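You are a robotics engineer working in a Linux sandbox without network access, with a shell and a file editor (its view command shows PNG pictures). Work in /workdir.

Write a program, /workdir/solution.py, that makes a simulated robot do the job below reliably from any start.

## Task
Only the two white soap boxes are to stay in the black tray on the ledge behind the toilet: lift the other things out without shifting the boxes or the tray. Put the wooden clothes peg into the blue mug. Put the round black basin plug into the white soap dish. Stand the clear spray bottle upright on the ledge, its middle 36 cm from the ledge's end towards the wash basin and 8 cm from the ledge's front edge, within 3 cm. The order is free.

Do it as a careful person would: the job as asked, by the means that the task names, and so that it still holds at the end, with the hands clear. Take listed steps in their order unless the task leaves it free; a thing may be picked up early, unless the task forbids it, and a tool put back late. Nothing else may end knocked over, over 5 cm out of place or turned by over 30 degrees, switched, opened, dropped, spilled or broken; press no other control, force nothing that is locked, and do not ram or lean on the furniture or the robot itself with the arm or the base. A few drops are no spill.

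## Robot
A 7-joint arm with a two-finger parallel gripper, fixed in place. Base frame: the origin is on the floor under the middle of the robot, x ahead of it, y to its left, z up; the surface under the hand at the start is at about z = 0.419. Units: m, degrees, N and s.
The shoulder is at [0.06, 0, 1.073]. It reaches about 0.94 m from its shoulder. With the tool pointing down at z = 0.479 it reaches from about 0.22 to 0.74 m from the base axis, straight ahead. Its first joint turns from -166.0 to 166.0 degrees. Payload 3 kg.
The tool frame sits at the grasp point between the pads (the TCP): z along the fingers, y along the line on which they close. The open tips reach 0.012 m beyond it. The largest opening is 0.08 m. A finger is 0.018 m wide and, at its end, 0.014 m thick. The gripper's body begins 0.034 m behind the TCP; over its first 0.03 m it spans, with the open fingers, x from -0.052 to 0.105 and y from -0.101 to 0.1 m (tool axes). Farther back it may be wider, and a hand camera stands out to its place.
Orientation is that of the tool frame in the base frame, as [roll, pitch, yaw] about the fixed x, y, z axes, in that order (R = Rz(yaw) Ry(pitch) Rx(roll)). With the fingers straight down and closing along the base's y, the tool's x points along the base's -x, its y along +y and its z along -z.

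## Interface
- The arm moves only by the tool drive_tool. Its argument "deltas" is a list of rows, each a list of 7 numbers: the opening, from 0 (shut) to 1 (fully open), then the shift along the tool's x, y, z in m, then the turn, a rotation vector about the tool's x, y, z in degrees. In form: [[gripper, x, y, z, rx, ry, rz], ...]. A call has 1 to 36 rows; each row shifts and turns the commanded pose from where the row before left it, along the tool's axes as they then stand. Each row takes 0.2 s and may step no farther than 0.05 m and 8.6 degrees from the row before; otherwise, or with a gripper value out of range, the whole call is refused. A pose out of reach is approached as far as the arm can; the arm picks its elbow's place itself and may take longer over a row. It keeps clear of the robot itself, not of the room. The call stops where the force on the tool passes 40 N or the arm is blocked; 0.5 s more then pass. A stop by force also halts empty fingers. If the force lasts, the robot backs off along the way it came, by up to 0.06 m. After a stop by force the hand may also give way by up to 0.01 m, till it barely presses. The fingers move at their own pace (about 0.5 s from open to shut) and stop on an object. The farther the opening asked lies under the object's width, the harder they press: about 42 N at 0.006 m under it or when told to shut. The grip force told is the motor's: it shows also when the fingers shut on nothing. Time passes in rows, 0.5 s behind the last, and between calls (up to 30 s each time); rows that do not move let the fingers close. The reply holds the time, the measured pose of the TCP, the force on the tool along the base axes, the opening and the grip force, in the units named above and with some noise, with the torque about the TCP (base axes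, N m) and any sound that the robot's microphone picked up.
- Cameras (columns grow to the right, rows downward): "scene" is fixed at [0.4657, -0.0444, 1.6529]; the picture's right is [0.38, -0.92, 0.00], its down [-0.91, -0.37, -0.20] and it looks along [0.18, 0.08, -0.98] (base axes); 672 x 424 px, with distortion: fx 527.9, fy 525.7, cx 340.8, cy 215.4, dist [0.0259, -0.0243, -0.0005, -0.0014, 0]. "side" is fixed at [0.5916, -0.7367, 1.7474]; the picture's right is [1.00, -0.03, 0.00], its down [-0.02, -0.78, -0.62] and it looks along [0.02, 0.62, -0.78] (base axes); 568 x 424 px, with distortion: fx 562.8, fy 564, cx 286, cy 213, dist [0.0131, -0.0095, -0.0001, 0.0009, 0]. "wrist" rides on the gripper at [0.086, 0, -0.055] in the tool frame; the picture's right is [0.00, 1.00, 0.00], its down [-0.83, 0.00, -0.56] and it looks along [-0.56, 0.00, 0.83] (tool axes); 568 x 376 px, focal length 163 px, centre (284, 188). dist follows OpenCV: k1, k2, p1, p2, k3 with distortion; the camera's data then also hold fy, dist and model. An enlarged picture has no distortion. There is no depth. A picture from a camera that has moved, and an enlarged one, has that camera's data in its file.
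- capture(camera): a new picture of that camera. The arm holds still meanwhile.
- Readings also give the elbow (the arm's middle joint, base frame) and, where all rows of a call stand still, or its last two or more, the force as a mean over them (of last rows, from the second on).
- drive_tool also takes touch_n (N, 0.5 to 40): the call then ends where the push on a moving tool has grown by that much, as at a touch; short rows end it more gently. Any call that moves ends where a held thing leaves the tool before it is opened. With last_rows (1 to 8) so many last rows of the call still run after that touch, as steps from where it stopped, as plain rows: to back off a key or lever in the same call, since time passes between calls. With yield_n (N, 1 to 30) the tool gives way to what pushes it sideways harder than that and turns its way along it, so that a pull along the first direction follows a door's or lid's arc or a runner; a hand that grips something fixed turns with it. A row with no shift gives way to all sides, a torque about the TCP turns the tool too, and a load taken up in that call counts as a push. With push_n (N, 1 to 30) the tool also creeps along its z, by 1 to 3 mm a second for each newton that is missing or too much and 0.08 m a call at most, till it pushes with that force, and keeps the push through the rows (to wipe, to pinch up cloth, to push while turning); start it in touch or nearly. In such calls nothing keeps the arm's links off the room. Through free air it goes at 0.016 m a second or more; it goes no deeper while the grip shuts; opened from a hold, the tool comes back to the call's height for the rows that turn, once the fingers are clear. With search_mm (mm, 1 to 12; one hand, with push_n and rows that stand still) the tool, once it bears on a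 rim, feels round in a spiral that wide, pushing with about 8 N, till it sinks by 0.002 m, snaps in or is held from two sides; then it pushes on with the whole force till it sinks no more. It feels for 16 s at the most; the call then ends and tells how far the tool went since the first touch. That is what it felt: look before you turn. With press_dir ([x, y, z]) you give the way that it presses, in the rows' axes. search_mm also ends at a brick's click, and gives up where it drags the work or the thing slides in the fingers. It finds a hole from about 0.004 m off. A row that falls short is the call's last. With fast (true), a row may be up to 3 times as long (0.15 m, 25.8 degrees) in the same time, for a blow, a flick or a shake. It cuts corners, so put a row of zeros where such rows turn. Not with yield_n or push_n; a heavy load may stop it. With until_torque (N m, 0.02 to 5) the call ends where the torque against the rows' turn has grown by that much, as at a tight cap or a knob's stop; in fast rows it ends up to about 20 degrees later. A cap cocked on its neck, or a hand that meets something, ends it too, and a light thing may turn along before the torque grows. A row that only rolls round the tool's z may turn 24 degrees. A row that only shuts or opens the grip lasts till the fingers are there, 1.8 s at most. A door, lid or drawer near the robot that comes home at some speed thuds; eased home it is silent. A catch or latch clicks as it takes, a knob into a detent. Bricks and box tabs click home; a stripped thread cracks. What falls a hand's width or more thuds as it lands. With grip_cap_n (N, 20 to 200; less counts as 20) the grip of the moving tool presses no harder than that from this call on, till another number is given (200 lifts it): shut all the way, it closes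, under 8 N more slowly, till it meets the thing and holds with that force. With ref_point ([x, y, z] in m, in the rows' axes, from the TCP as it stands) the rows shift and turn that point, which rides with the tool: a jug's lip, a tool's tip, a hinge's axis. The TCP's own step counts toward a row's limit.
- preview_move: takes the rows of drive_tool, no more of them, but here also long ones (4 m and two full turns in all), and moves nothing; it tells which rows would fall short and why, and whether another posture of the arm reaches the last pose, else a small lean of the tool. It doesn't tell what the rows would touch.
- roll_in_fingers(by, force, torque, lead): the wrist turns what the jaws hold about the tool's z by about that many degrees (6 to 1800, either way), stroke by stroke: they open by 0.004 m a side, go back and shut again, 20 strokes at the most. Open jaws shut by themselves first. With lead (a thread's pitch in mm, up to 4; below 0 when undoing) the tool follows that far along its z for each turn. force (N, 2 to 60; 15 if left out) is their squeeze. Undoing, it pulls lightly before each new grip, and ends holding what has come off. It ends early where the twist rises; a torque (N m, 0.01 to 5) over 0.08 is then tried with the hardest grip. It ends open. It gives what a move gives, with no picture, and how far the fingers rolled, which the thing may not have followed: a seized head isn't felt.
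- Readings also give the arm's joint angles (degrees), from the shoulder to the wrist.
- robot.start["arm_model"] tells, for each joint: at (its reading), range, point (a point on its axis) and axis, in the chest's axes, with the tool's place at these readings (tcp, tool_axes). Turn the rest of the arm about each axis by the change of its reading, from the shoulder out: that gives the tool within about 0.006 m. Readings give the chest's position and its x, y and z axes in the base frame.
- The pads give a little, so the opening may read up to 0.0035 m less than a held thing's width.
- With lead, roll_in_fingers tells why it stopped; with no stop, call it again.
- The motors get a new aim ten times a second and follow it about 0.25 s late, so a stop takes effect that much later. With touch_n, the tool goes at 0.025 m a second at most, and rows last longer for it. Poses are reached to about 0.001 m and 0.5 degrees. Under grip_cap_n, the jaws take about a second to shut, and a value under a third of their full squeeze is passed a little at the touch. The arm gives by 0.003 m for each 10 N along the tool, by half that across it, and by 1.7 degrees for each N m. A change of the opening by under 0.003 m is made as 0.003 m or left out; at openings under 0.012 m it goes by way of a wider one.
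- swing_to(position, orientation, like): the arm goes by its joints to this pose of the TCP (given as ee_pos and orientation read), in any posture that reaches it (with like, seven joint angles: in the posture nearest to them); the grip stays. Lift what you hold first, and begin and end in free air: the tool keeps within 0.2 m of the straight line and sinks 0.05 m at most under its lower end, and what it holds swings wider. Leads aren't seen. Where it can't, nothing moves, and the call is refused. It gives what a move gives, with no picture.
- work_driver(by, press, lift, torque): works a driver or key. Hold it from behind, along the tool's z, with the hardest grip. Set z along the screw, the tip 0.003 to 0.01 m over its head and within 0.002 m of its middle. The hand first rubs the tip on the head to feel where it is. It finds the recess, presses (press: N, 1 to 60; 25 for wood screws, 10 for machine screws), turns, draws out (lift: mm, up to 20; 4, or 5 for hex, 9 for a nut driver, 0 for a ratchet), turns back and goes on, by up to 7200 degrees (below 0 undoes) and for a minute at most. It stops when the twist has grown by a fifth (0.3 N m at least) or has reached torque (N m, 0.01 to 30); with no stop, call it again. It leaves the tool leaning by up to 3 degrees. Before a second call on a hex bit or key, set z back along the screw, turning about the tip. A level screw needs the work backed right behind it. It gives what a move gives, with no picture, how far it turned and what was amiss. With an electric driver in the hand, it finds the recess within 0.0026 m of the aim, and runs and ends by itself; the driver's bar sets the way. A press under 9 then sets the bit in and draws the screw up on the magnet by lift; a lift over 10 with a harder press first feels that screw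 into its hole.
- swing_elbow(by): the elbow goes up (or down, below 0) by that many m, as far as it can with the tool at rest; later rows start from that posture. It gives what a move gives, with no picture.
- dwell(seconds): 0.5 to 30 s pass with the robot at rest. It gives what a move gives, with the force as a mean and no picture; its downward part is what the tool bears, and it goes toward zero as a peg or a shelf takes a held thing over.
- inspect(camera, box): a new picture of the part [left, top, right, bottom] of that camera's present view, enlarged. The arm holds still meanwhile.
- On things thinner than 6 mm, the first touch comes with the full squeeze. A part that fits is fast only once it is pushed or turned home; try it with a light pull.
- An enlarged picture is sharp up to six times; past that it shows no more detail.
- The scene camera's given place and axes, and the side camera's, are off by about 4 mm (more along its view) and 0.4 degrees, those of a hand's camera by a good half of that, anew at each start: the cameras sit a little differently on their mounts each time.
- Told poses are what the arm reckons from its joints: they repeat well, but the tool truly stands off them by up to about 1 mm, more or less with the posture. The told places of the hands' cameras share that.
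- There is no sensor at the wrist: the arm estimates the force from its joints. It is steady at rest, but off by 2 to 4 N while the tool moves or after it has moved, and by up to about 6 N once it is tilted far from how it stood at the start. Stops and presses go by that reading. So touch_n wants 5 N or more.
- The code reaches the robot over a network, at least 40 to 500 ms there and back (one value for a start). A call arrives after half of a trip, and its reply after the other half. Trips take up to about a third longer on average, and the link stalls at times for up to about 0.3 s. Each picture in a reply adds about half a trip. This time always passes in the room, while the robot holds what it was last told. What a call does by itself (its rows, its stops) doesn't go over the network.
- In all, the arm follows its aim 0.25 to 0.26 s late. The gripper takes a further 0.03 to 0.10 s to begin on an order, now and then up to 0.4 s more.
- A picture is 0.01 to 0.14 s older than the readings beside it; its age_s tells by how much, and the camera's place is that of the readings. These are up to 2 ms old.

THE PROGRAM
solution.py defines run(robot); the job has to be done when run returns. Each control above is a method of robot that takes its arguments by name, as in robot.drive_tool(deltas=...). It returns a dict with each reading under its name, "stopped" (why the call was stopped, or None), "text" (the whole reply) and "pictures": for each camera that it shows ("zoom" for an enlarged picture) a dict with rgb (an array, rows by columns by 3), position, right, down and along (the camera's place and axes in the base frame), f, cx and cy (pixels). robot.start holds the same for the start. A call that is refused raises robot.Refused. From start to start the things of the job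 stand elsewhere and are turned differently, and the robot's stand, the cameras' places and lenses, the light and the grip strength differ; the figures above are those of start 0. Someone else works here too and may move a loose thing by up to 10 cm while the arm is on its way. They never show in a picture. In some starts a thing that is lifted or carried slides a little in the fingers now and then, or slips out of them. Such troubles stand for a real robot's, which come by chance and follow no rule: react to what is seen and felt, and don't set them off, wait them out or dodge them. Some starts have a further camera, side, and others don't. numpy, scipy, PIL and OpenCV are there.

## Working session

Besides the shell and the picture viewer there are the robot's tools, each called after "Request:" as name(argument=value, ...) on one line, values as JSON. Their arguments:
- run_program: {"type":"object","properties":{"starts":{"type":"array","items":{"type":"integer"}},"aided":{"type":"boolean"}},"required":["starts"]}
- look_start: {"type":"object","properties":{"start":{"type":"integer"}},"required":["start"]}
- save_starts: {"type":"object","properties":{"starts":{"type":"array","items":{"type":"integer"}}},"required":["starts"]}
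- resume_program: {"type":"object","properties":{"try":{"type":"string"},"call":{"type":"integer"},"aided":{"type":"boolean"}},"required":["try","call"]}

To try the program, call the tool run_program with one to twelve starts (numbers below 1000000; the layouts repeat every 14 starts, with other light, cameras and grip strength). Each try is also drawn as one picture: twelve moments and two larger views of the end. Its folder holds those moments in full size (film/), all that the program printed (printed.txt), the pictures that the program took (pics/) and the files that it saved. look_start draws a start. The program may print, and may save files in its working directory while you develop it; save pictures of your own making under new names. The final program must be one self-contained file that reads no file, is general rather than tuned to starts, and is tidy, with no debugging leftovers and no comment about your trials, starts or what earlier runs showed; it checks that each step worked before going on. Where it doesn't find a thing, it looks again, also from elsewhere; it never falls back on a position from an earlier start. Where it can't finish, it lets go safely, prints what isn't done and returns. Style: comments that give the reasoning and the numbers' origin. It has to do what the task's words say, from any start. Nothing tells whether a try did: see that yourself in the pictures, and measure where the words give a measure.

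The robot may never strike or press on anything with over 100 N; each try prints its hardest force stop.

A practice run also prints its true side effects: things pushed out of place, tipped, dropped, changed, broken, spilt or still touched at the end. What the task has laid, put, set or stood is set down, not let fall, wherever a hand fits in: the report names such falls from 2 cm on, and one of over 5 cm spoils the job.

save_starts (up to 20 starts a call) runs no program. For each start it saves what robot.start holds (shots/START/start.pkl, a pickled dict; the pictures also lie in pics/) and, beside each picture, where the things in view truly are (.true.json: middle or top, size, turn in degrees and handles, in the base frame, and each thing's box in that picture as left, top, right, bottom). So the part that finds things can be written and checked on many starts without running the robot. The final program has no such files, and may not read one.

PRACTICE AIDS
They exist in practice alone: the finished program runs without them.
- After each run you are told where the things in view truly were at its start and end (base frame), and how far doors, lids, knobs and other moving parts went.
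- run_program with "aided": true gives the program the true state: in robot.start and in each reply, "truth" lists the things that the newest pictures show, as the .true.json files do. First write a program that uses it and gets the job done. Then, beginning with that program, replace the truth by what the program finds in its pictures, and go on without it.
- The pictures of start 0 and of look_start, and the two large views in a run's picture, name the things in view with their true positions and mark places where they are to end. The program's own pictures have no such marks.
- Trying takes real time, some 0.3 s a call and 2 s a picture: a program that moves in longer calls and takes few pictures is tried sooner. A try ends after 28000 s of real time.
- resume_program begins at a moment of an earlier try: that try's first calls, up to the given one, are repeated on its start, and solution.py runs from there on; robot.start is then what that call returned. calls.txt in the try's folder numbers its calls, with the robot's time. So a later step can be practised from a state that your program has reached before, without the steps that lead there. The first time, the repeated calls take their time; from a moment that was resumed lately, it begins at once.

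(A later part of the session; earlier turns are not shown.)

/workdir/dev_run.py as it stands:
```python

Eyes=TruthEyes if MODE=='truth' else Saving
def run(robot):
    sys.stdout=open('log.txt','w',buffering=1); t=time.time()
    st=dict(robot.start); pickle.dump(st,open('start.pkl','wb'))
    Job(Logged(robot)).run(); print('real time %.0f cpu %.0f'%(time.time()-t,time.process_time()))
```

```bash
cd /workdir && ls && cat build.sh && cat src/a_geometry.py
```

```text
build.sh
dev_run.py
dev_truth.py
feas.py
geo0.py
grid.py
kin0.py
layouts.py
lib0.py
m1.py
mont.py
pics
rect.py
runs
shots
solution.py
src
start0
t_dbg.py
t_plan.py
t_swing.py
tr.py
v
#!/bin/sh
cd /workdir
case "$1" in
truth|log) (cat src/*.py layouts.py; echo "MODE='$1'"; cat dev_truth.py dev_run.py) > solution.py;;
*) cat src/*.py > solution.py;;
esac
"""Clear the black tray on the toilet's ledge of all but the soap boxes.

The peg goes into the mug, the plug into the soap dish and the spray bottle to a measured spot.
Everything is reckoned in the ledge's frame, which is found in the pictures: the origin is on the
ledge's top, at the front corner towards the wash basin, u points to the wall, v to the basin
and z up. Lengths are in m and angles in degrees.

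The things stand a finger's width from each other and from the wall, and the hand is 0.2 m wide.
So each grasp and each release is chosen by its clearance in a model of what has been seen.
"""
from collections import namedtuple
from itertools import product

import cv2
import numpy as np
from scipy.optimize import least_squares
from scipy.spatial.transform import Rotation

# ------------------------------------------------------------------------------------------------
# Shapes. Sizes are those of the things and the room, measured in enlarged pictures.
# ------------------------------------------------------------------------------------------------

LEDGE_HEIGHT, LEDGE_DEPTH, LEDGE_LENGTH = 0.589, 0.164, 0.79
BOTTLE_GOAL = np.array([0.08, -0.36])  # the task's 8 cm from the front edge, 36 cm from the end
TRAY_FLOOR, DISH_FLOOR, MUG_FLOOR = 0.004, 0.009, 0.005  # above the ledge
MUG_HEIGHT, BOX_HEIGHT = 0.095, 0.034
UP = np.array([0.0, 0.0, 1.0])

Pose = namedtuple("Pose", "p R")
Thing = namedtuple("Thing", "kind u v z yaw")  # u, v, z: the middle of its foot

# An upright prism on a rectangle of half-sides a and b with corners rounded by r; it is hollow
# where its wall has a thickness.
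Prism = namedtuple("Prism", "u v a b r z0 z1 wall yaw", defaults=(0.0, 0.0))


def cylinder(r, z0, z1, wall=0.0):
    return Prism(0, 0, r, r, r, z0, z1, wall)


def block(u0, u1, v0, v1, z0, z1):
    return Prism((u0 + u1) / 2, (v0 + v1) / 2, (u1 - u0) / 2, (v1 - v0) / 2, 0, z0, z1)


# Each thing's own x runs along its length: to the peg's handles, the bottle's nozzle and the
# mug's handle.
SHAPES = {
    "tray": [Prism(0, 0, 0.1025, 0.1275, 0.025, 0, z, wall)  # its rim slopes
             for z, wall in ((0.016, 0.004), (0.011, 0.008), (0.007, 0.012))],
    "box": [Prism(0, 0, 0.046, 0.031, 0.004, 0, 0.031), Prism(0, 0, 0.043, 0.028, 0.003, 0, 0.034)],
    "peg": [Prism(0, 0, 0.036, 0.007, 0.002, 0, 0.010)],
    "plug": [cylinder(0.033, 0, 0.006), cylinder(0.010, 0.006, 0.029)],
    "bottle": [cylinder(0.024, 0, 0.127), cylinder(0.020, 0.127, 0.138),
               cylinder(0.0145, 0.138, 0.164),
               block(-0.028, 0.037, -0.009, 0.009, 0.164, 0.205),  # head
               block(0.018, 0.036, -0.006, 0.006, 0.153, 0.180)],  # trigger
    "dish": [Prism(0, 0, 0.0625, 0.045, 0.022, 0, 0.024, wall=0.004)],
    "mug": [cylinder(0.039, 0, MUG_HEIGHT, wall=0.003),
            block(0.039, 0.077, -0.007, 0.007, 0.02, 0.088)],
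    "dispenser": [Prism(0, 0, 0.057, 0.044, 0.025, 0, 0.19),
                  block(-0.02, 0.02, -0.062, 0.062, 0.035, 0.065)],  # its key, on either side
}

ROOM = [
    block(LEDGE_DEPTH, 1, -2, 2, -1, 2),  # wall
    block(0.084, 0.16, -0.525, -0.455, 0.375, 0.445),  # flush valve
    block(0.145, 0.16, -0.57, -0.41, 0.33, 0.49),  # its rosette
    block(-0.10, 0, -0.24, -0.07, -0.4, -0.05),  # hand spray and its valve
    block(-0.56, 0, -0.66, -0.29, -1, -0.15),  # toilet
    block(-0.22, 0.16, 0.19, 0.9, 0.05, 0.16),  # the wash basin's counter
    block(-0.22, 0.16, 0.23, 0.9, 0.16, 0.28),  # wash basin
    block(-0.40, 0.16, -2, -0.95, -1, 0.50),  # cabinet and what stands on it
]
LEDGE = block(0, LEDGE_DEPTH, -LEDGE_LENGTH, 0, -1, 0)


def turn(axis, angle):
    """Rotation matrices about the y or z axis; the angle may be an array."""
    c, s = np.cos(np.radians(angle)), np.sin(np.radians(angle))
    o = np.zeros_like(c)
    cells = [c, -s, o, s, c, o, o, o, o + 1] if axis == "z" else [c, o, s, o, o + 1, o, -s, o, c]
    return np.stack(cells, -1).reshape(*np.shape(angle), 3, 3)


def tool_axes(yaw, tilt, roll=0):
    """The fingers point at the wall, turned left by yaw and raised from the plumb line by tilt.
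    With roll 0 the hand's camera is under the hand, with 180 over it."""
    return turn("z", yaw) @ turn("y", 180 - tilt) @ turn("z", roll)


def angle_between(R0, R1):
    return np.degrees(Rotation.from_matrix(R0.T @ R1).magnitude())


def wrap(angle, period=360):
    return (angle + period / 2) % period - period / 2


def shifted(pose, by):
    return Pose(pose.p + by, pose.R)


def backed(pose, by):
    return shifted(pose, -by * pose.R[:, 2])


def pose_of(thing):
    return Pose(np.array([thing.u, thing.v, thing.z]), turn("z", thing.yaw))


def relative(frame, pose):
    return Pose(frame.R.T @ (pose.p - frame.p), frame.R.T @ pose.R)


def absolute(frame, pose):
    return Pose(frame.p + frame.R @ pose.p, frame.R @ pose.R)


def carried(frame, points):
    return frame.p + points @ frame.R.T


def between(a, b, step, step_angle):
    """Evenly spaced poses on the straight way from a to b, without a."""
    rotation = Rotation.from_matrix(a.R.T @ b.R).as_rotvec()
    n = max(1, int(np.ceil(max(np.linalg.norm(b.p - a.p) / step,
                               np.degrees(np.linalg.norm(rotation)) / step_angle))))
    shares = np.arange(1, n + 1) / n
    turns = Rotation.from_rotvec(shares[:, None] * rotation).as_matrix()
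    return [Pose(a.p + s * (b.p - a.p), a.R @ R) for s, R in zip(shares, turns)]


def along(path, step=0.015, step_angle=7):
    return [path[0]] + [pose for a, b in zip(path, path[1:]) for pose in between(a, b, step, step_angle)]


def prisms(*things):
    """The things' parts in the ledge's frame."""
    parts = []
    for thing in things:
        for part in SHAPES[thing.kind]:
            u, v, _ = carried(pose_of(thing), np.array([part.u, part.v, 0]))
            parts.append(part._replace(u=u, v=v, yaw=thing.yaw, z0=thing.z + part.z0, z1=thing.z + part.z1))
    return parts


def flat_distance(points, part):
    """Signed distance of the points from a prism, seen from above."""
    c, s = float(np.cos(np.radians(part.yaw))), float(np.sin(np.radians(part.yaw)))
    du, dv = points[..., 0] - float(part.u), points[..., 1] - float(part.v)
    a = np.abs(du * c + dv * s) - (part.a - part.r)
    b = np.abs(dv * c - du * s) - (part.b - part.r)
    flat = np.sqrt(np.maximum(a, 0) ** 2 + np.maximum(b, 0) ** 2) + np.minimum(np.maximum(a, b), 0) - part.r
    return np.abs(flat + part.wall / 2) - part.wall / 2 if part.wall else flat


def distance(points, part):
    flat = flat_distance(points, part)
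    high = np.maximum(float(part.z0) - points[..., 2], points[..., 2] - float(part.z1))
    return np.sqrt(np.maximum(flat, 0) ** 2 + np.maximum(high, 0) ** 2) + np.minimum(np.maximum(flat, high), 0)


def clouds(poses, points):
    """The points carried to each of the poses."""
    p = np.array([pose.p for pose in poses], np.float32)
    R = np.array([pose.R for pose in poses], np.float32)
    return p[:, None] + points.astype(np.float32) @ R.transpose(0, 2, 1)


def clearance(poses, points, parts):
    """For each pose of the tool, the least distance of its points from the parts."""
    cloud = clouds(poses, points)
    return np.min([distance(cloud, part).min(1) for part in parts], 0)


def outline(part, step):
    """Evenly spaced points (x, y) round a prism's footprint, anticlockwise."""
    angles = np.radians(np.linspace(0, 90, 10)[None] + np.array([0, 90, 180, 270])[:, None])
    corners = np.array([[1, 1], [-1, 1], [-1, -1], [1, -1]]) * [part.a - part.r, part.b - part.r]
    ring = (corners[:, None] + part.r * np.stack([np.cos(angles), np.sin(angles)], -1)).reshape(-1, 2)
    return resampled(ring, step) + [part.u, part.v]


def resampled(ring, step):
    """Points about a step apart round a closed polygon."""
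    ring = np.vstack([ring, ring[:1]])
    way = np.r_[0, np.cumsum(np.linalg.norm(np.diff(ring, axis=0), axis=1))]
    at = np.linspace(0, way[-1], max(8, int(way[-1] / step)), endpoint=False)
    return np.stack([np.interp(at, way, column) for column in ring.T], 1)


def at_height(points, z):
    return np.c_[points, np.full(len(points), z)]


def mantle(parts, step):
    """Points on the sides of prisms."""
    return np.vstack([at_height(outline(part, step), z) for part in parts
                      for z in np.linspace(part.z0, part.z1, 2 + int((part.z1 - part.z0) / (1.5 * step)))])


def hand_body():
    """Points on the hand without its fingers, in the tool's axes."""
    housing = np.vstack([mantle([block(-0.02, 0.02, -0.102, 0.102, -0.108, -0.034)], 0.009),
                         [[0, y, -0.034] for y in np.linspace(-0.1, 0.1, 21)]])
    bulge = np.interp(housing[:, 2], [-0.09, -0.04, -0.034], [0.55, 0.2, 0])  # thicker in the middle
    housing[:, 0] *= 1 + bulge * np.clip(1 - np.abs(housing[:, 1]) / 0.1, 0, 1)
    cube = mantle([block(-0.012, 0.012, -0.012, 0.012, -0.012, 0.012)], 0.008)
    camera = cube @ turn("y", -34.2).T + [0.0935, 0, -0.066]
    stalk = np.linspace([0.03, 0, -0.089], [0.083, 0, -0.068], 7)
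    black_block = mantle([block(-0.052, -0.03, -0.016, 0.016, -0.081, -0.045)], 0.009)
    wrist = mantle([cylinder(0.046, -0.29, -0.109), block(-0.04, 0.04, -0.088, -0.03, -0.148, -0.11),
                    block(-0.008, 0.008, 0.05, 0.105, -0.13, -0.11)], 0.025)
    return np.vstack([housing, camera, stalk, black_block, wrist])


HAND = hand_body()


def fingers(gap):
    """Points on the fingers. The pads span z from -7 to 12 mm; behind them the fingers bend out."""
    side = [(0, 0.012), (0.007, 0.012), (0.014, 0.012), (0, 0.003), (0.014, 0.003), (0, -0.007), (0.016, -0.006),
            (0.0184, -0.010), (0.0208, -0.014), (0.0232, -0.018), (0.0256, -0.022), (0.0256, -0.028),
            (0.0256, -0.034)]
    return np.array([[x, s * (gap / 2 + y), z] for y, z in side for x in (-0.009, 0, 0.009) for s in (-1, 1)])
```

```bash
cd /workdir && cat src/b_arm.py src/c_plan.py
```

```text
# ------------------------------------------------------------------------------------------------
# The arm
# ------------------------------------------------------------------------------------------------

# The step from each joint to the next with all joints at zero, read off robot.start["arm_model"].
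# The joints turn about z and y by turns.
LINKS = np.array([[0, 0, 0], [0, 0, 0], [0.0825, 0, 0.316], [-0.0825, 0, 0.384], [0, 0, 0],
                  [-0.088, 0, 0], [0, 0, 0.207]])
FULL_GAP = 0.08


class Setback(Exception):
    """A step didn't work; the job goes on with a new look at everything."""


class Arm:
    """Moves and kinematics, with poses in the frame that self.frame gives in the base's."""

    def __init__(self, robot):
        self.robot = robot
        self.reading = robot.start
        self.frame = Pose(np.zeros(3), np.eye(3))
        self.gap = FULL_GAP  # the opening that the fingers were last told
        model = robot.start["arm_model"]
        self.low, self.high = np.array(model["range"]).T
        self.shoulder_in_base = np.add(robot.start["chest position"], model["point"][0])

    @property
    def shoulder(self):
        return relative(self.frame, Pose(self.shoulder_in_base, np.eye(3)))

    @property
    def pose(self):
        R = Rotation.from_euler("xyz", self.reading["orientation"], degrees=True).as_matrix()
        return relative(self.frame, Pose(np.array(self.reading["ee_pos"]), R))

    @property
    def joints(self):
        return np.array(self.reading["joint angles"])

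    def forward(self, q):
        """For rows of joint angles: the tool's places and axes, and the joints' places and axes."""
        p, R = np.tile(self.shoulder.p, (len(q), 1)), np.tile(self.shoulder.R, (len(q), 1, 1))
        places, axes = [], []
        for i, link in enumerate(LINKS):
            places.append(p)
            axes.append(R[:, :, 1 if i % 2 else 2])
            R = R @ turn("y" if i % 2 else "z", q[:, i])
            p = p + R @ link
        return p, R, np.stack(places, 1), np.stack(axes, 1)

    def postures(self, pose):
        """The joint angles that reach a pose. Given the last joint, the rest follows in closed form."""
        p, R = relative(self.shoulder, pose)
        q7 = np.arange(self.low[6], self.high[6], 2.0)
        R6 = R @ turn("z", -q7)
        wrist = p - R @ LINKS[6] - R6 @ LINKS[5]
        back = -np.einsum("nji,nj->ni", R6, wrist)  # from the wrist to the shoulder, in link 6's axes
        upper, fore = np.linalg.norm(LINKS[2]), np.linalg.norm(LINKS[3])
        crook = np.arcsin(LINKS[2, 0] / upper) - np.arcsin(LINKS[3, 0] / fore)  # q4 at full stretch
        found = []
        with np.errstate(invalid="ignore"):
            q4 = np.degrees(crook + np.arccos(((back ** 2).sum(1) - upper ** 2 - fore ** 2) / (2 * upper * fore)))
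            back4 = -turn("y", -q4) @ LINKS[2] - LINKS[3]  # the same in link 4's axes
            roll = np.degrees(np.arcsin(-back[:, 1] / back4[:, 0]))
        for q5 in (roll, 180 - roll):
            q6 = np.degrees(np.arctan2(back4[:, 0] * np.cos(np.radians(q5)), back4[:, 2])
                            - np.arctan2(back[:, 0], back[:, 2]))
            R3 = R6 @ turn("y", -q6) @ turn("z", -q5) @ turn("y", -q4)
            q123 = np.degrees([np.arctan2(R3[:, 1, 2], R3[:, 0, 2]), np.arccos(np.clip(R3[:, 2, 2], -1, 1)),
                               np.arctan2(R3[:, 2, 1], -R3[:, 2, 0])])
            found.append(np.c_[q123.T, q4, wrap(q5), wrap(q6), q7])
        q = np.vstack(found)
        q = q[np.isfinite(q).all(1)]
        return q[self.play(q) > 0]

    def play(self, q):
        """Degrees to the nearest joint limit; a stretched elbow (q4 = 27) counts as one."""
        return np.minimum(np.minimum(q - self.low, self.high - q).min(-1), q[..., 3] - 27)

    def link_clearance(self, q, parts):
        """Least distance of the elbow, forearm and wrist, taken as balls, from the parts."""
        _, _, places, axes = self.forward(q)
        elbow, wrist, sideways = places[:, 3], places[:, 5], axes[:, 5]
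        crank = wrist + 0.085 * sideways  # the forearm holds the wrist from one side
        balls = np.stack([elbow, (elbow + wrist) / 2, crank - 0.1 * axes[:, 4], crank, wrist], 1)
        radii = np.array([0.11, 0.08, 0.05, 0.06, 0.068])
        return np.min([(distance(balls, part) - radii).min(1) for part in parts], 0)

    def follow(self, q, poses, parts):
        """Foresee rows from each posture in q: the controller takes the least joint motion.
        Gives the last postures and the least play on the way, with 2 mm of the links' clearance
        counted as a degree."""
        q, worst = q.copy(), np.full(len(q), np.inf)
        for pose in poses:
            for _ in range(2):
                p, R, places, axes = self.forward(q)
                twist = pose.R @ R.transpose(0, 2, 1)
                error = np.c_[pose.p - p, (twist - twist.transpose(0, 2, 1))[:, [2, 0, 1], [1, 2, 0]] / 2]
                Jt = np.concatenate([np.cross(axes, p[:, None] - places), axes], 2)
                step = Jt @ np.linalg.solve(Jt.transpose(0, 2, 1) @ Jt + 1e-5 * np.eye(6), error[..., None])
                q += np.degrees(step[..., 0])
            worst = np.min([worst, self.play(q), (self.link_clearance(q, parts) - 0.005) / 0.002], 0)
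            worst[np.linalg.norm(error[:, :3], axis=1) > 0.004] = -np.inf
        return q, worst

    def drive(self, rows, **options):
        self.reading = self.robot.drive_tool(deltas=rows, **options)
        return self.reading["stopped"]

    def move(self, goal, step=0.03, **options):
        """Go straight to a pose, a step a row. Gives the reason if the call was stopped."""
        for _ in range(6):  # a call has 36 rows at most, and one that falls short ends it
            poses = [self.pose] + between(self.pose, goal, step, 6)[:36]
            steps = [relative(a, b) for a, b in zip(poses, poses[1:])]
            stopped = self.drive([[self.gap / FULL_GAP, *s.p, *Rotation.from_matrix(s.R).as_rotvec(degrees=True)]
                                  for s in steps], **options)
            if stopped or self.is_at(goal):
                return stopped
        return "the arm falls short"

    def is_at(self, goal):
        return np.linalg.norm(self.pose.p - goal.p) < 0.002 and angle_between(self.pose.R, goal.R) < 1.2

    def go(self, *path, **options):
        """Go along a path that should be free. One call a leg, so that no corner is cut."""
        for goal in path:
            stopped = self.move(goal, **options)
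            if stopped:
                raise Setback(f"the hand was stopped on its way ({stopped})")

    def set_gap(self, gap, **options):
        self.gap = gap
        self.drive([[gap / FULL_GAP, 0, 0, 0, 0, 0, 0]] * 3, **options)
        return self.reading["width"]

    def swing(self, goal, parts):
        """Change to another posture along straight lines in joint space that clear the parts."""
        start = self.joints
        stand = Prism(*self.shoulder.p[:2], 0.26, 0.26, 0.26, -1, 0.17)  # the robot's own pedestal

        def line(a, b, degrees):
            return np.linspace(a, b, 2 + int(np.abs(b - a).max() / degrees))

        def room(q):
            poses = [Pose(*pair) for pair in zip(*self.forward(q)[:2])]
            hand = clearance(poses, np.vstack([HAND[::5], fingers(self.gap)[::3]]), parts + [stand])
            return min(hand.min(), self.link_clearance(q, parts).min())

        # 4 cm to spare, or nearly as much as the two ends have. Failing that, the way leads through
        # a posture with the upper arm raised, which draws the hand up and away from the wall.
        wanted = min(0.04, 0.8 * room(np.array([start, goal])))
        middle = (start + goal) / 2
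        ways = [[start, goal]] + [[start, np.clip(middle + [0, -rise, 0, fold, 0, 0, 0], self.low + 5, self.high - 5), goal]
                                  for rise, fold in product((12, 25, 40, 55), (0, 15, 30, -15))]
        for way in ways:
            if room(np.vstack([line(a, b, 3) for a, b in zip(way, way[1:])])) >= wanted:
                break
        else:
            raise Setback("no free way to the next posture")
        # In hops of 50 degrees swing_to has no cause to leave the line that was checked.
        for q in np.vstack([line(a, b, 50)[1:] for a, b in zip(way, way[1:])]):
            p, R, _, _ = self.forward(q[None])
            p, R = absolute(self.frame, Pose(p[0], R[0]))
            try:
                self.reading = self.robot.swing_to(position=p, like=q,
                                                   orientation=Rotation.from_matrix(R).as_euler("xyz", degrees=True))
            except self.robot.Refused as refusal:
                raise Setback(f"a swing was refused ({refusal})") from None
            if self.reading["stopped"] or np.abs(self.joints - q).max() > 25:
                raise Setback("a swing ended in another posture")



# ------------------------------------------------------------------------------------------------
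# Choosing grasps, releases and the ways between them
# ------------------------------------------------------------------------------------------------

# Width at the grasp, and the openings to come with and to let go with. They are kept small where
# the fingers have to pass between the soap boxes or come out of the mug.
Jaws = namedtuple("Jaws", "width open loose")
JAWS = {"peg": Jaws(0.014, 0.023, 0.020), "plug": Jaws(0.018, 0.032, 0.028),
        "bottle": Jaws(0.048, 0.076, 0.070)}

AMPLE = 0.010  # clearance past which more is no better: several times the error of sight and arm
LEAST = 0.002  # clearance under which nothing is tried
PLAY = 5  # degrees that a foreseen posture has to keep from the joints' limits

Option = namedtuple("Option", "score room pose way_out")  # way_out: from the pose to free air
Plan = namedtuple("Plan", "room posture approach carry retreat")


def obstacles(things, without=()):
    return ROOM + prisms(*(thing for name, thing in things.items() if name not in without))


def inside(point, thing):
    """How far a point lies within the thing's footprint; below 0 if it lies outside."""
    return -flat_distance(np.asarray(point), prisms(thing)[0]._replace(wall=0))


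def ground(point, things):
    """Height of what a thing comes to rest on at that point."""
    floors = {"tray": TRAY_FLOOR, "dish": DISH_FLOOR, "box": TRAY_FLOOR + BOX_HEIGHT}
    return max([floors.get(thing.kind, 0) for thing in things.values() if inside(point, thing) > 0], default=0)


def tips_at(point, yaw, tilt, roll):
    """The pose of the tool that has the fingertips' lowest edge at the point."""
    return Pose(point - tool_axes(yaw, tilt) @ [0.009, 0, 0.012], tool_axes(yaw, tilt, roll))


def grasps(thing):
    """Poses of the tool that hold the thing, each with a cost that weighs against clearance. The
    fingers always close level, so that the grip doesn't tip it."""
    foot = pose_of(thing).p
    if thing.kind == "peg":
        # By one end, so that it can hang into the mug; rather the jaws' end, which doesn't give,
        # and with the camera over it. The tips come x from the peg's middle and z over the floor.
        # The closing fingers straighten a peg that lies a little askew in them.
        for end, x, z, skew, tilt, roll in product((0, 180), (0.02, 0.025, 0.028), (0.0015, 0.0035),
                                                   (0, -7, 7), range(0, 60, 5), (0, 180)):
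            cost = (0.002 * bool(end) + 0.4 * abs(x - 0.025) + 0.6 * (z - 0.0015) + 3e-4 * abs(skew)
                    + 3e-5 * abs(tilt - 45) + 0.003 * (not roll))
            yield tips_at(foot + turn("z", thing.yaw + end) @ [-x, 0, z], thing.yaw + end + skew, tilt, roll), cost
    elif thing.kind == "plug":
        # By its knob, with the fingertips just clear of the disc.
        for yaw, tilt in product(range(-90, 91, 5), range(5, 45, 5)):
            yield backed(Pose(foot + 0.027 * UP, tool_axes(yaw, tilt)), 0.001), 2e-5 * abs(yaw) + 5e-5 * abs(tilt - 20)
    else:
        # By its body, and low, so that it can slide some way before the pads come to its shoulder
        # and trigger. The camera is over the hand, next to the head. The pads' middle is 2.5 mm
        # beyond the TCP.
        for z, yaw, tilt in product((0.085, 0.09, 0.1), range(-45, 46, 5), range(70, 95, 5)):
            yield backed(Pose(foot + z * UP, tool_axes(yaw, tilt, 180)), 0.0025), 2e-5 * abs(yaw) + 0.3 * (z - 0.085)


def hanging_in(mug, held):
    """Poses of the tool that hang the peg into the mug, with costs. The peg is as long as the mug is
    wide, so it has to go in end first, and the lower that end gets, the better."""
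    ends = carried(held, np.array([[-0.036, 0, 0.005], [0.036, 0, 0.005]]))
    for yaw, tilt, roll in product(range(-60, 61, 10), range(15, 75, 5), (0, 180)):
        R = tool_axes(yaw, tilt, roll)
        low_end = min(ends @ R.T, key=lambda end: end[2])
        for over_rim in (-0.006, 0, 0.007, 0.014) if low_end[2] < -0.045 else ():
            p = [mug.u, mug.v, MUG_HEIGHT + over_rim] - 0.35 * low_end * [1, 1, 0]
            yield Pose(p, R), 0.3 * (p[2] + low_end[2] - 0.03) + 2e-5 * abs(yaw)


def standing_on(feet, held, yaws):
    """Poses of the tool that stand the held thing on one of the feet, each given with a cost."""
    upright = held.R.T  # the tool's axes when the thing stands at yaw 0
    heading = np.degrees(np.arctan2(upright[0, 1], upright[1, 1]))
    for (foot, cost), yaw in product(feet, yaws):
        R = turn("z", yaw + heading + (180 if (turn("z", heading) @ upright)[0, 2] < 0 else 0)) @ upright
        yield Pose(foot - R @ held.p, R), cost + 2e-5 * abs(yaw)


class Planner:
    """Plans how to move one thing among the others as they were last seen: to its goal, or with
    park to any free place nearby, to be taken up afresh."""

    def __init__(self, arm, things, name, park=False):
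        self.arm, self.things, self.name, self.park = arm, things, name, park
        self.jaws = JAWS[name]
        self.others = obstacles(things, [name])
        self.body = mantle(SHAPES[name], 0.007)

    def grasps(self):
        return grasps(self.things[self.name])

    def releases(self, start, held):
        """Poses of the tool that put the thing down, with costs. held is its pose in the tool's frame."""
        if self.park:
            here = absolute(start, held).p
            spots = [here[:2], *product((0.05, 0.08, 0.12), here[1] + np.arange(-0.24, 0.1, 0.03))]
            feet = [(np.r_[spot, ground(spot, self.things)], 0.05 * np.linalg.norm(spot - here[:2])) for spot in spots]
            safe = [(foot, cost) for foot, cost in feet
                    if foot[0] > 0.03 and -LEDGE_LENGTH + 0.05 < foot[1] < -0.04 and foot[2] <= TRAY_FLOOR]
            return standing_on(safe, held, range(-45, 46, 15))
        if self.name == "peg":
            return hanging_in(self.things["mug"], held)
        if self.name == "plug":  # the dish's floor is 35 mm longer than the plug is wide
            feet = [(carried(pose_of(self.things["dish"]), np.array([x, 0, DISH_FLOOR])), 0.2 * abs(x))
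                    for x in (0, -0.007, 0.007, -0.013, 0.013)]
        else:  # up to half of the 3 cm allowed may be used to keep off a neighbour
            feet = [(np.r_[BOTTLE_GOAL + off, 0], 0.4 * np.hypot(*off)) for off in product((0, -0.01, 0.01), repeat=2)]
        return standing_on(feet, held, range(-90, 91, 5))

    def room(self, poses, gap, own=()):
        """Clearance of the hand. The fingertips may come down to the ledge and up to the thing."""
        return np.minimum(clearance(poses, HAND, self.others + [LEDGE, *own]),
                          clearance(poses, fingers(gap), self.others))

    def ranked(self, candidates, gap, own=(), load=None):
        """The best candidates that the arm reaches, best first, each with its best way out."""
        candidates = list(candidates)
        if not candidates:
            return []
        poses, costs = zip(*candidates)
        room = self.room(poses, gap, own)
        if load is not None:
            room = np.minimum(room, clearance(poses, load, self.others))
        options, reach = [], {}
        for i in np.argsort(costs - np.minimum(room, AMPLE)):
            if room[i] < LEAST:
                continue
            # Poses that are turned alike are reached alike, and the best of them stands for all.
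            axes = tuple(poses[i].R.round(2).flat)
            if axes in reach:
                continue
            reach[axes] = self.arm.play(self.arm.postures(poses[i])).max(initial=0)
            # The way up is also that of the thing; the empty hand may instead leave backwards.
            up, back = 0.05 * UP, -0.055 * poses[i].R[:, 2]
            rising, leaving = (self.room([shifted(poses[i], share * way) for share in (0.1, 0.25, 0.5, 1)], gap).min()
                               for way in (up, back))
            way_out = back if self.name == "bottle" or leaving > rising else up
            least = min(room[i], rising, leaving if way_out is back else np.inf)
            if reach[axes] > PLAY and least >= LEAST:
                options.append(Option(min(least, AMPLE) - costs[i] - 2e-4 * max(0, 18 - reach[axes]), least, poses[i], way_out))
            if len(options) == 20:
                break
        return sorted(options, key=lambda option: -option.score)

    def stand_off(self, option, own):
        """The poses from an option out to where the arm has room to swing."""
        near = shifted(option.pose, option.way_out)
        best = None
        for back, up in sorted(product((0.03, 0.06, 0.09, 0.12), (0, 0.03, 0.06, 0.1)), key=sum):
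            far = shifted(near, [-back, 0, up])
            room = self.room(between(near, far, 0.015, 7), self.jaws.open, own)
            rank = (min(room.min(), option.room), min(room[-1], 0.055))
            if best is None or rank > best[0]:
                best = rank, far
        return [option.pose, near, best[1]]

    def lifted(self, path, load, aside):
        """The path at the least heights at which hand and load pass over all that is within aside."""
        solids = [part if part.z1 < 0.02 else part._replace(wall=0) for part in self.others if part.z0 < 0.25]
        solids.append(LEDGE._replace(z1=TRAY_FLOOR))

        def rise(points, margin):
            cloud = clouds(path, points)
            lowest = [np.where(flat_distance(cloud, part) < aside, cloud[..., 2] - part.z1, 1).min(1) for part in solids]
            return margin - np.min(lowest, 0)

        margin = 0.008
        if self.name == "peg":  # it may swing down in the fingers till it hangs 7 cm under them
            margin = np.maximum(0.015, [0.075 + (load @ pose.R[2]).min() for pose in path])
        z = [pose.p[2] for pose in path] + np.maximum(rise(load, margin), rise(np.vstack([HAND[::2], fingers(self.jaws.width)]), AMPLE))
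        z = np.max([z, np.r_[z[1:], 0], np.r_[0, z[:-1]]], 0)  # up a step early, down a step late
        z = np.minimum(np.maximum.accumulate(z), np.maximum.accumulate(z[::-1])[::-1])  # and only once
        return [Pose(np.r_[pose.p[:2], height], pose.R) for pose, height in zip(path, z)]

    def carries(self, start, release, held, aside):
        """Ways from start to a release: low and far from the ledge's edge, so that a thing that
        slips out doesn't fall far."""
        load = carried(held, self.body)
        # A half turn of the hand may go either way round.
        rotation = Rotation.from_matrix(start.R.T @ release.R).as_rotvec()
        middles = [start.R @ Rotation.from_rotvec(rotation / 2).as_matrix()]
        if np.linalg.norm(rotation) > 2:
            z = start.R[:, 2] + release.R[:, 2]
            z /= np.linalg.norm(z)
            y = np.cross(z, np.cross(UP, z))
            y /= np.linalg.norm(y)
            middles = [np.c_[np.cross(side * y, z), side * y, z] for side in (1, -1)]
        for middle in middles:
            best, least_cost = None, np.inf
            for u in (start.p[0], release.p[0], 0.09, 0.06, 0.03, -0.01):
                b, c = (shifted(pose, [u - pose.p[0], 0, 0]) for pose in (start, release))
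                path = self.lifted(along([start, b, Pose((b.p + c.p) / 2, middle), c, release], 0.015, 10), load, aside)
                middle_of_load = clouds(path, load.mean(0)[None])[:, 0]
                cost = (middle_of_load[:, 2] + 2 * np.maximum(0, 0.06 - middle_of_load[:, 0])).mean() + 2e-4 * len(path)
                if cost < least_cost and middle_of_load[:, 2].max() < 0.26:
                    best, least_cost = path, cost
            if best:
                yield best + [release]

    def deliveries(self, start, held, room):
        """Ways to put the held thing down and leave it, best first: (option, carry, retreat)."""
        for option in self.ranked(self.releases(start, held), self.jaws.loose, load=carried(held, self.body))[:8]:
            own = [] if self.name == "peg" else prisms(standing(self.name, absolute(option.pose, held)))
            retreat = self.stand_off(option, own)[1:]
            for carry in self.carries(start, option.pose, held, 0.8 * min(room, option.room, AMPLE)):
                yield option, carry, retreat

    def delivery(self, held):
        """The best delivery from where the arm now is, or None."""
        start = self.arm.pose
        for option, carry, retreat in self.deliveries(start, held, max(LEAST, self.room([start], self.jaws.width)[0])):
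            if self.arm.follow(self.arm.joints[None], along([start] + carry + retreat), self.others)[1][0] > 0:
                return Plan(option.room, None, [], carry, retreat)
        return None

    def plan(self):
        """The best way through the whole move that one posture of the arm can follow, or None."""
        thing = self.things[self.name]
        own = prisms(thing)
        best, best_score, tilts = None, -np.inf, []
        for grasp in self.ranked(self.grasps(), self.jaws.open, own):
            tilt = round(grasp.pose.R[2, 2], 2), round(grasp.pose.R[2, 0], 2)
            if grasp.score <= best_score or tilts.count(tilt) == 2:
                continue
            tilts.append(tilt)
            approach = self.stand_off(grasp, own)[::-1]
            first = self.arm.postures(approach[0])
            at_grasp, play = self.arm.follow(first, along(approach), self.others)
            first, at_grasp, play = (x[play > PLAY] for x in (first, at_grasp, play))
            if not len(first):
                continue
            for release, carry, retreat in self.deliveries(grasp.pose, relative(grasp.pose, pose_of(thing)), grasp.room):
                if min(grasp.score, release.score) <= best_score:
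                    break
                least = np.minimum(play, self.arm.follow(at_grasp, along([grasp.pose] + carry + retreat), self.others)[1])
                # Of the postures with play enough, the one nearest to the present posture.
                i = np.argmax(np.minimum(least, 18) - 0.02 * np.abs(first - self.arm.joints).max(1))
                score = min(grasp.score, release.score) - 2e-4 * max(0, 12 - least[i])
                if least[i] > PLAY and score > best_score:
                    best_score = score + 5e-4  # searching on for less than that isn't worth while
                    best = Plan(min(grasp.room, release.room), first[i], approach, carry, retreat)
        return best


class Dragger(Planner):
    """The fingers don't fit round a peg that lies close beside something. Then their shut tips
    press on it and draw it to where they do: rubber holds better on it than its floor does."""

    def __init__(self, arm, things):
        super().__init__(arm, things, "peg")
        self.jaws = Jaws(0, 0, 0)

    def grasps(self):
        # The tips are 28 mm wide together, so they may stand off to one side. 1.5 mm into the
        # peg's top makes about 5 N.
        for x, y, yaw, tilt in product((-0.02, 0, 0.02), (0, -0.006, 0.006, -0.011, 0.011), range(-30, 31, 10), (10, 20, 30)):
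            point = carried(pose_of(self.things["peg"]), np.array([x, 0, 0.0085])) + turn("z", yaw) @ [0, y, 0]
            yield tips_at(point, yaw, tilt, 180), 0.05 * abs(x) + 0.3 * abs(y) + 2e-5 * abs(yaw)

    def deliveries(self, start, held, room):
        peg = self.things["peg"]
        askew = wrap(peg.yaw, 180)
        turns = np.clip([-askew, -askew / 2], -35, 35)  # towards lying square to the wall
        moves = list(product(np.arange(-0.032, 0.02, 0.004), np.arange(-0.028, 0.03, 0.004), turns))
        pegs = [peg._replace(u=peg.u + du, v=peg.v + dv, yaw=peg.yaw + by) for du, dv, by in moves]
        then = self.room([tips_at(pose_of(p).p + turn("z", wrap(p.yaw, 180)) @ [-0.025, 0, 0.0015], wrap(p.yaw, 180), 30, 180)
                          for p in pegs], JAWS["peg"].open)
        ends = [(absolute(pose_of(p), relative(held, Pose(np.zeros(3), np.eye(3)))),
                 AMPLE - min(free, AMPLE) + 0.05 * np.hypot(du, dv) + 1e-4 * abs(askew + by))
                for p, free, (du, dv, by) in zip(pegs, then, moves) if p.u > 0.005]
        for option in self.ranked(ends, 0, load=carried(held, self.body)):
            yield option, [option.pose], self.stand_off(option, [])[1:]


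def standing(kind, pose):
    """A thing at a pose, taken as upright."""
    return Thing(kind, *pose.p, np.degrees(np.arctan2(pose.R[1, 0], pose.R[0, 0])))
```

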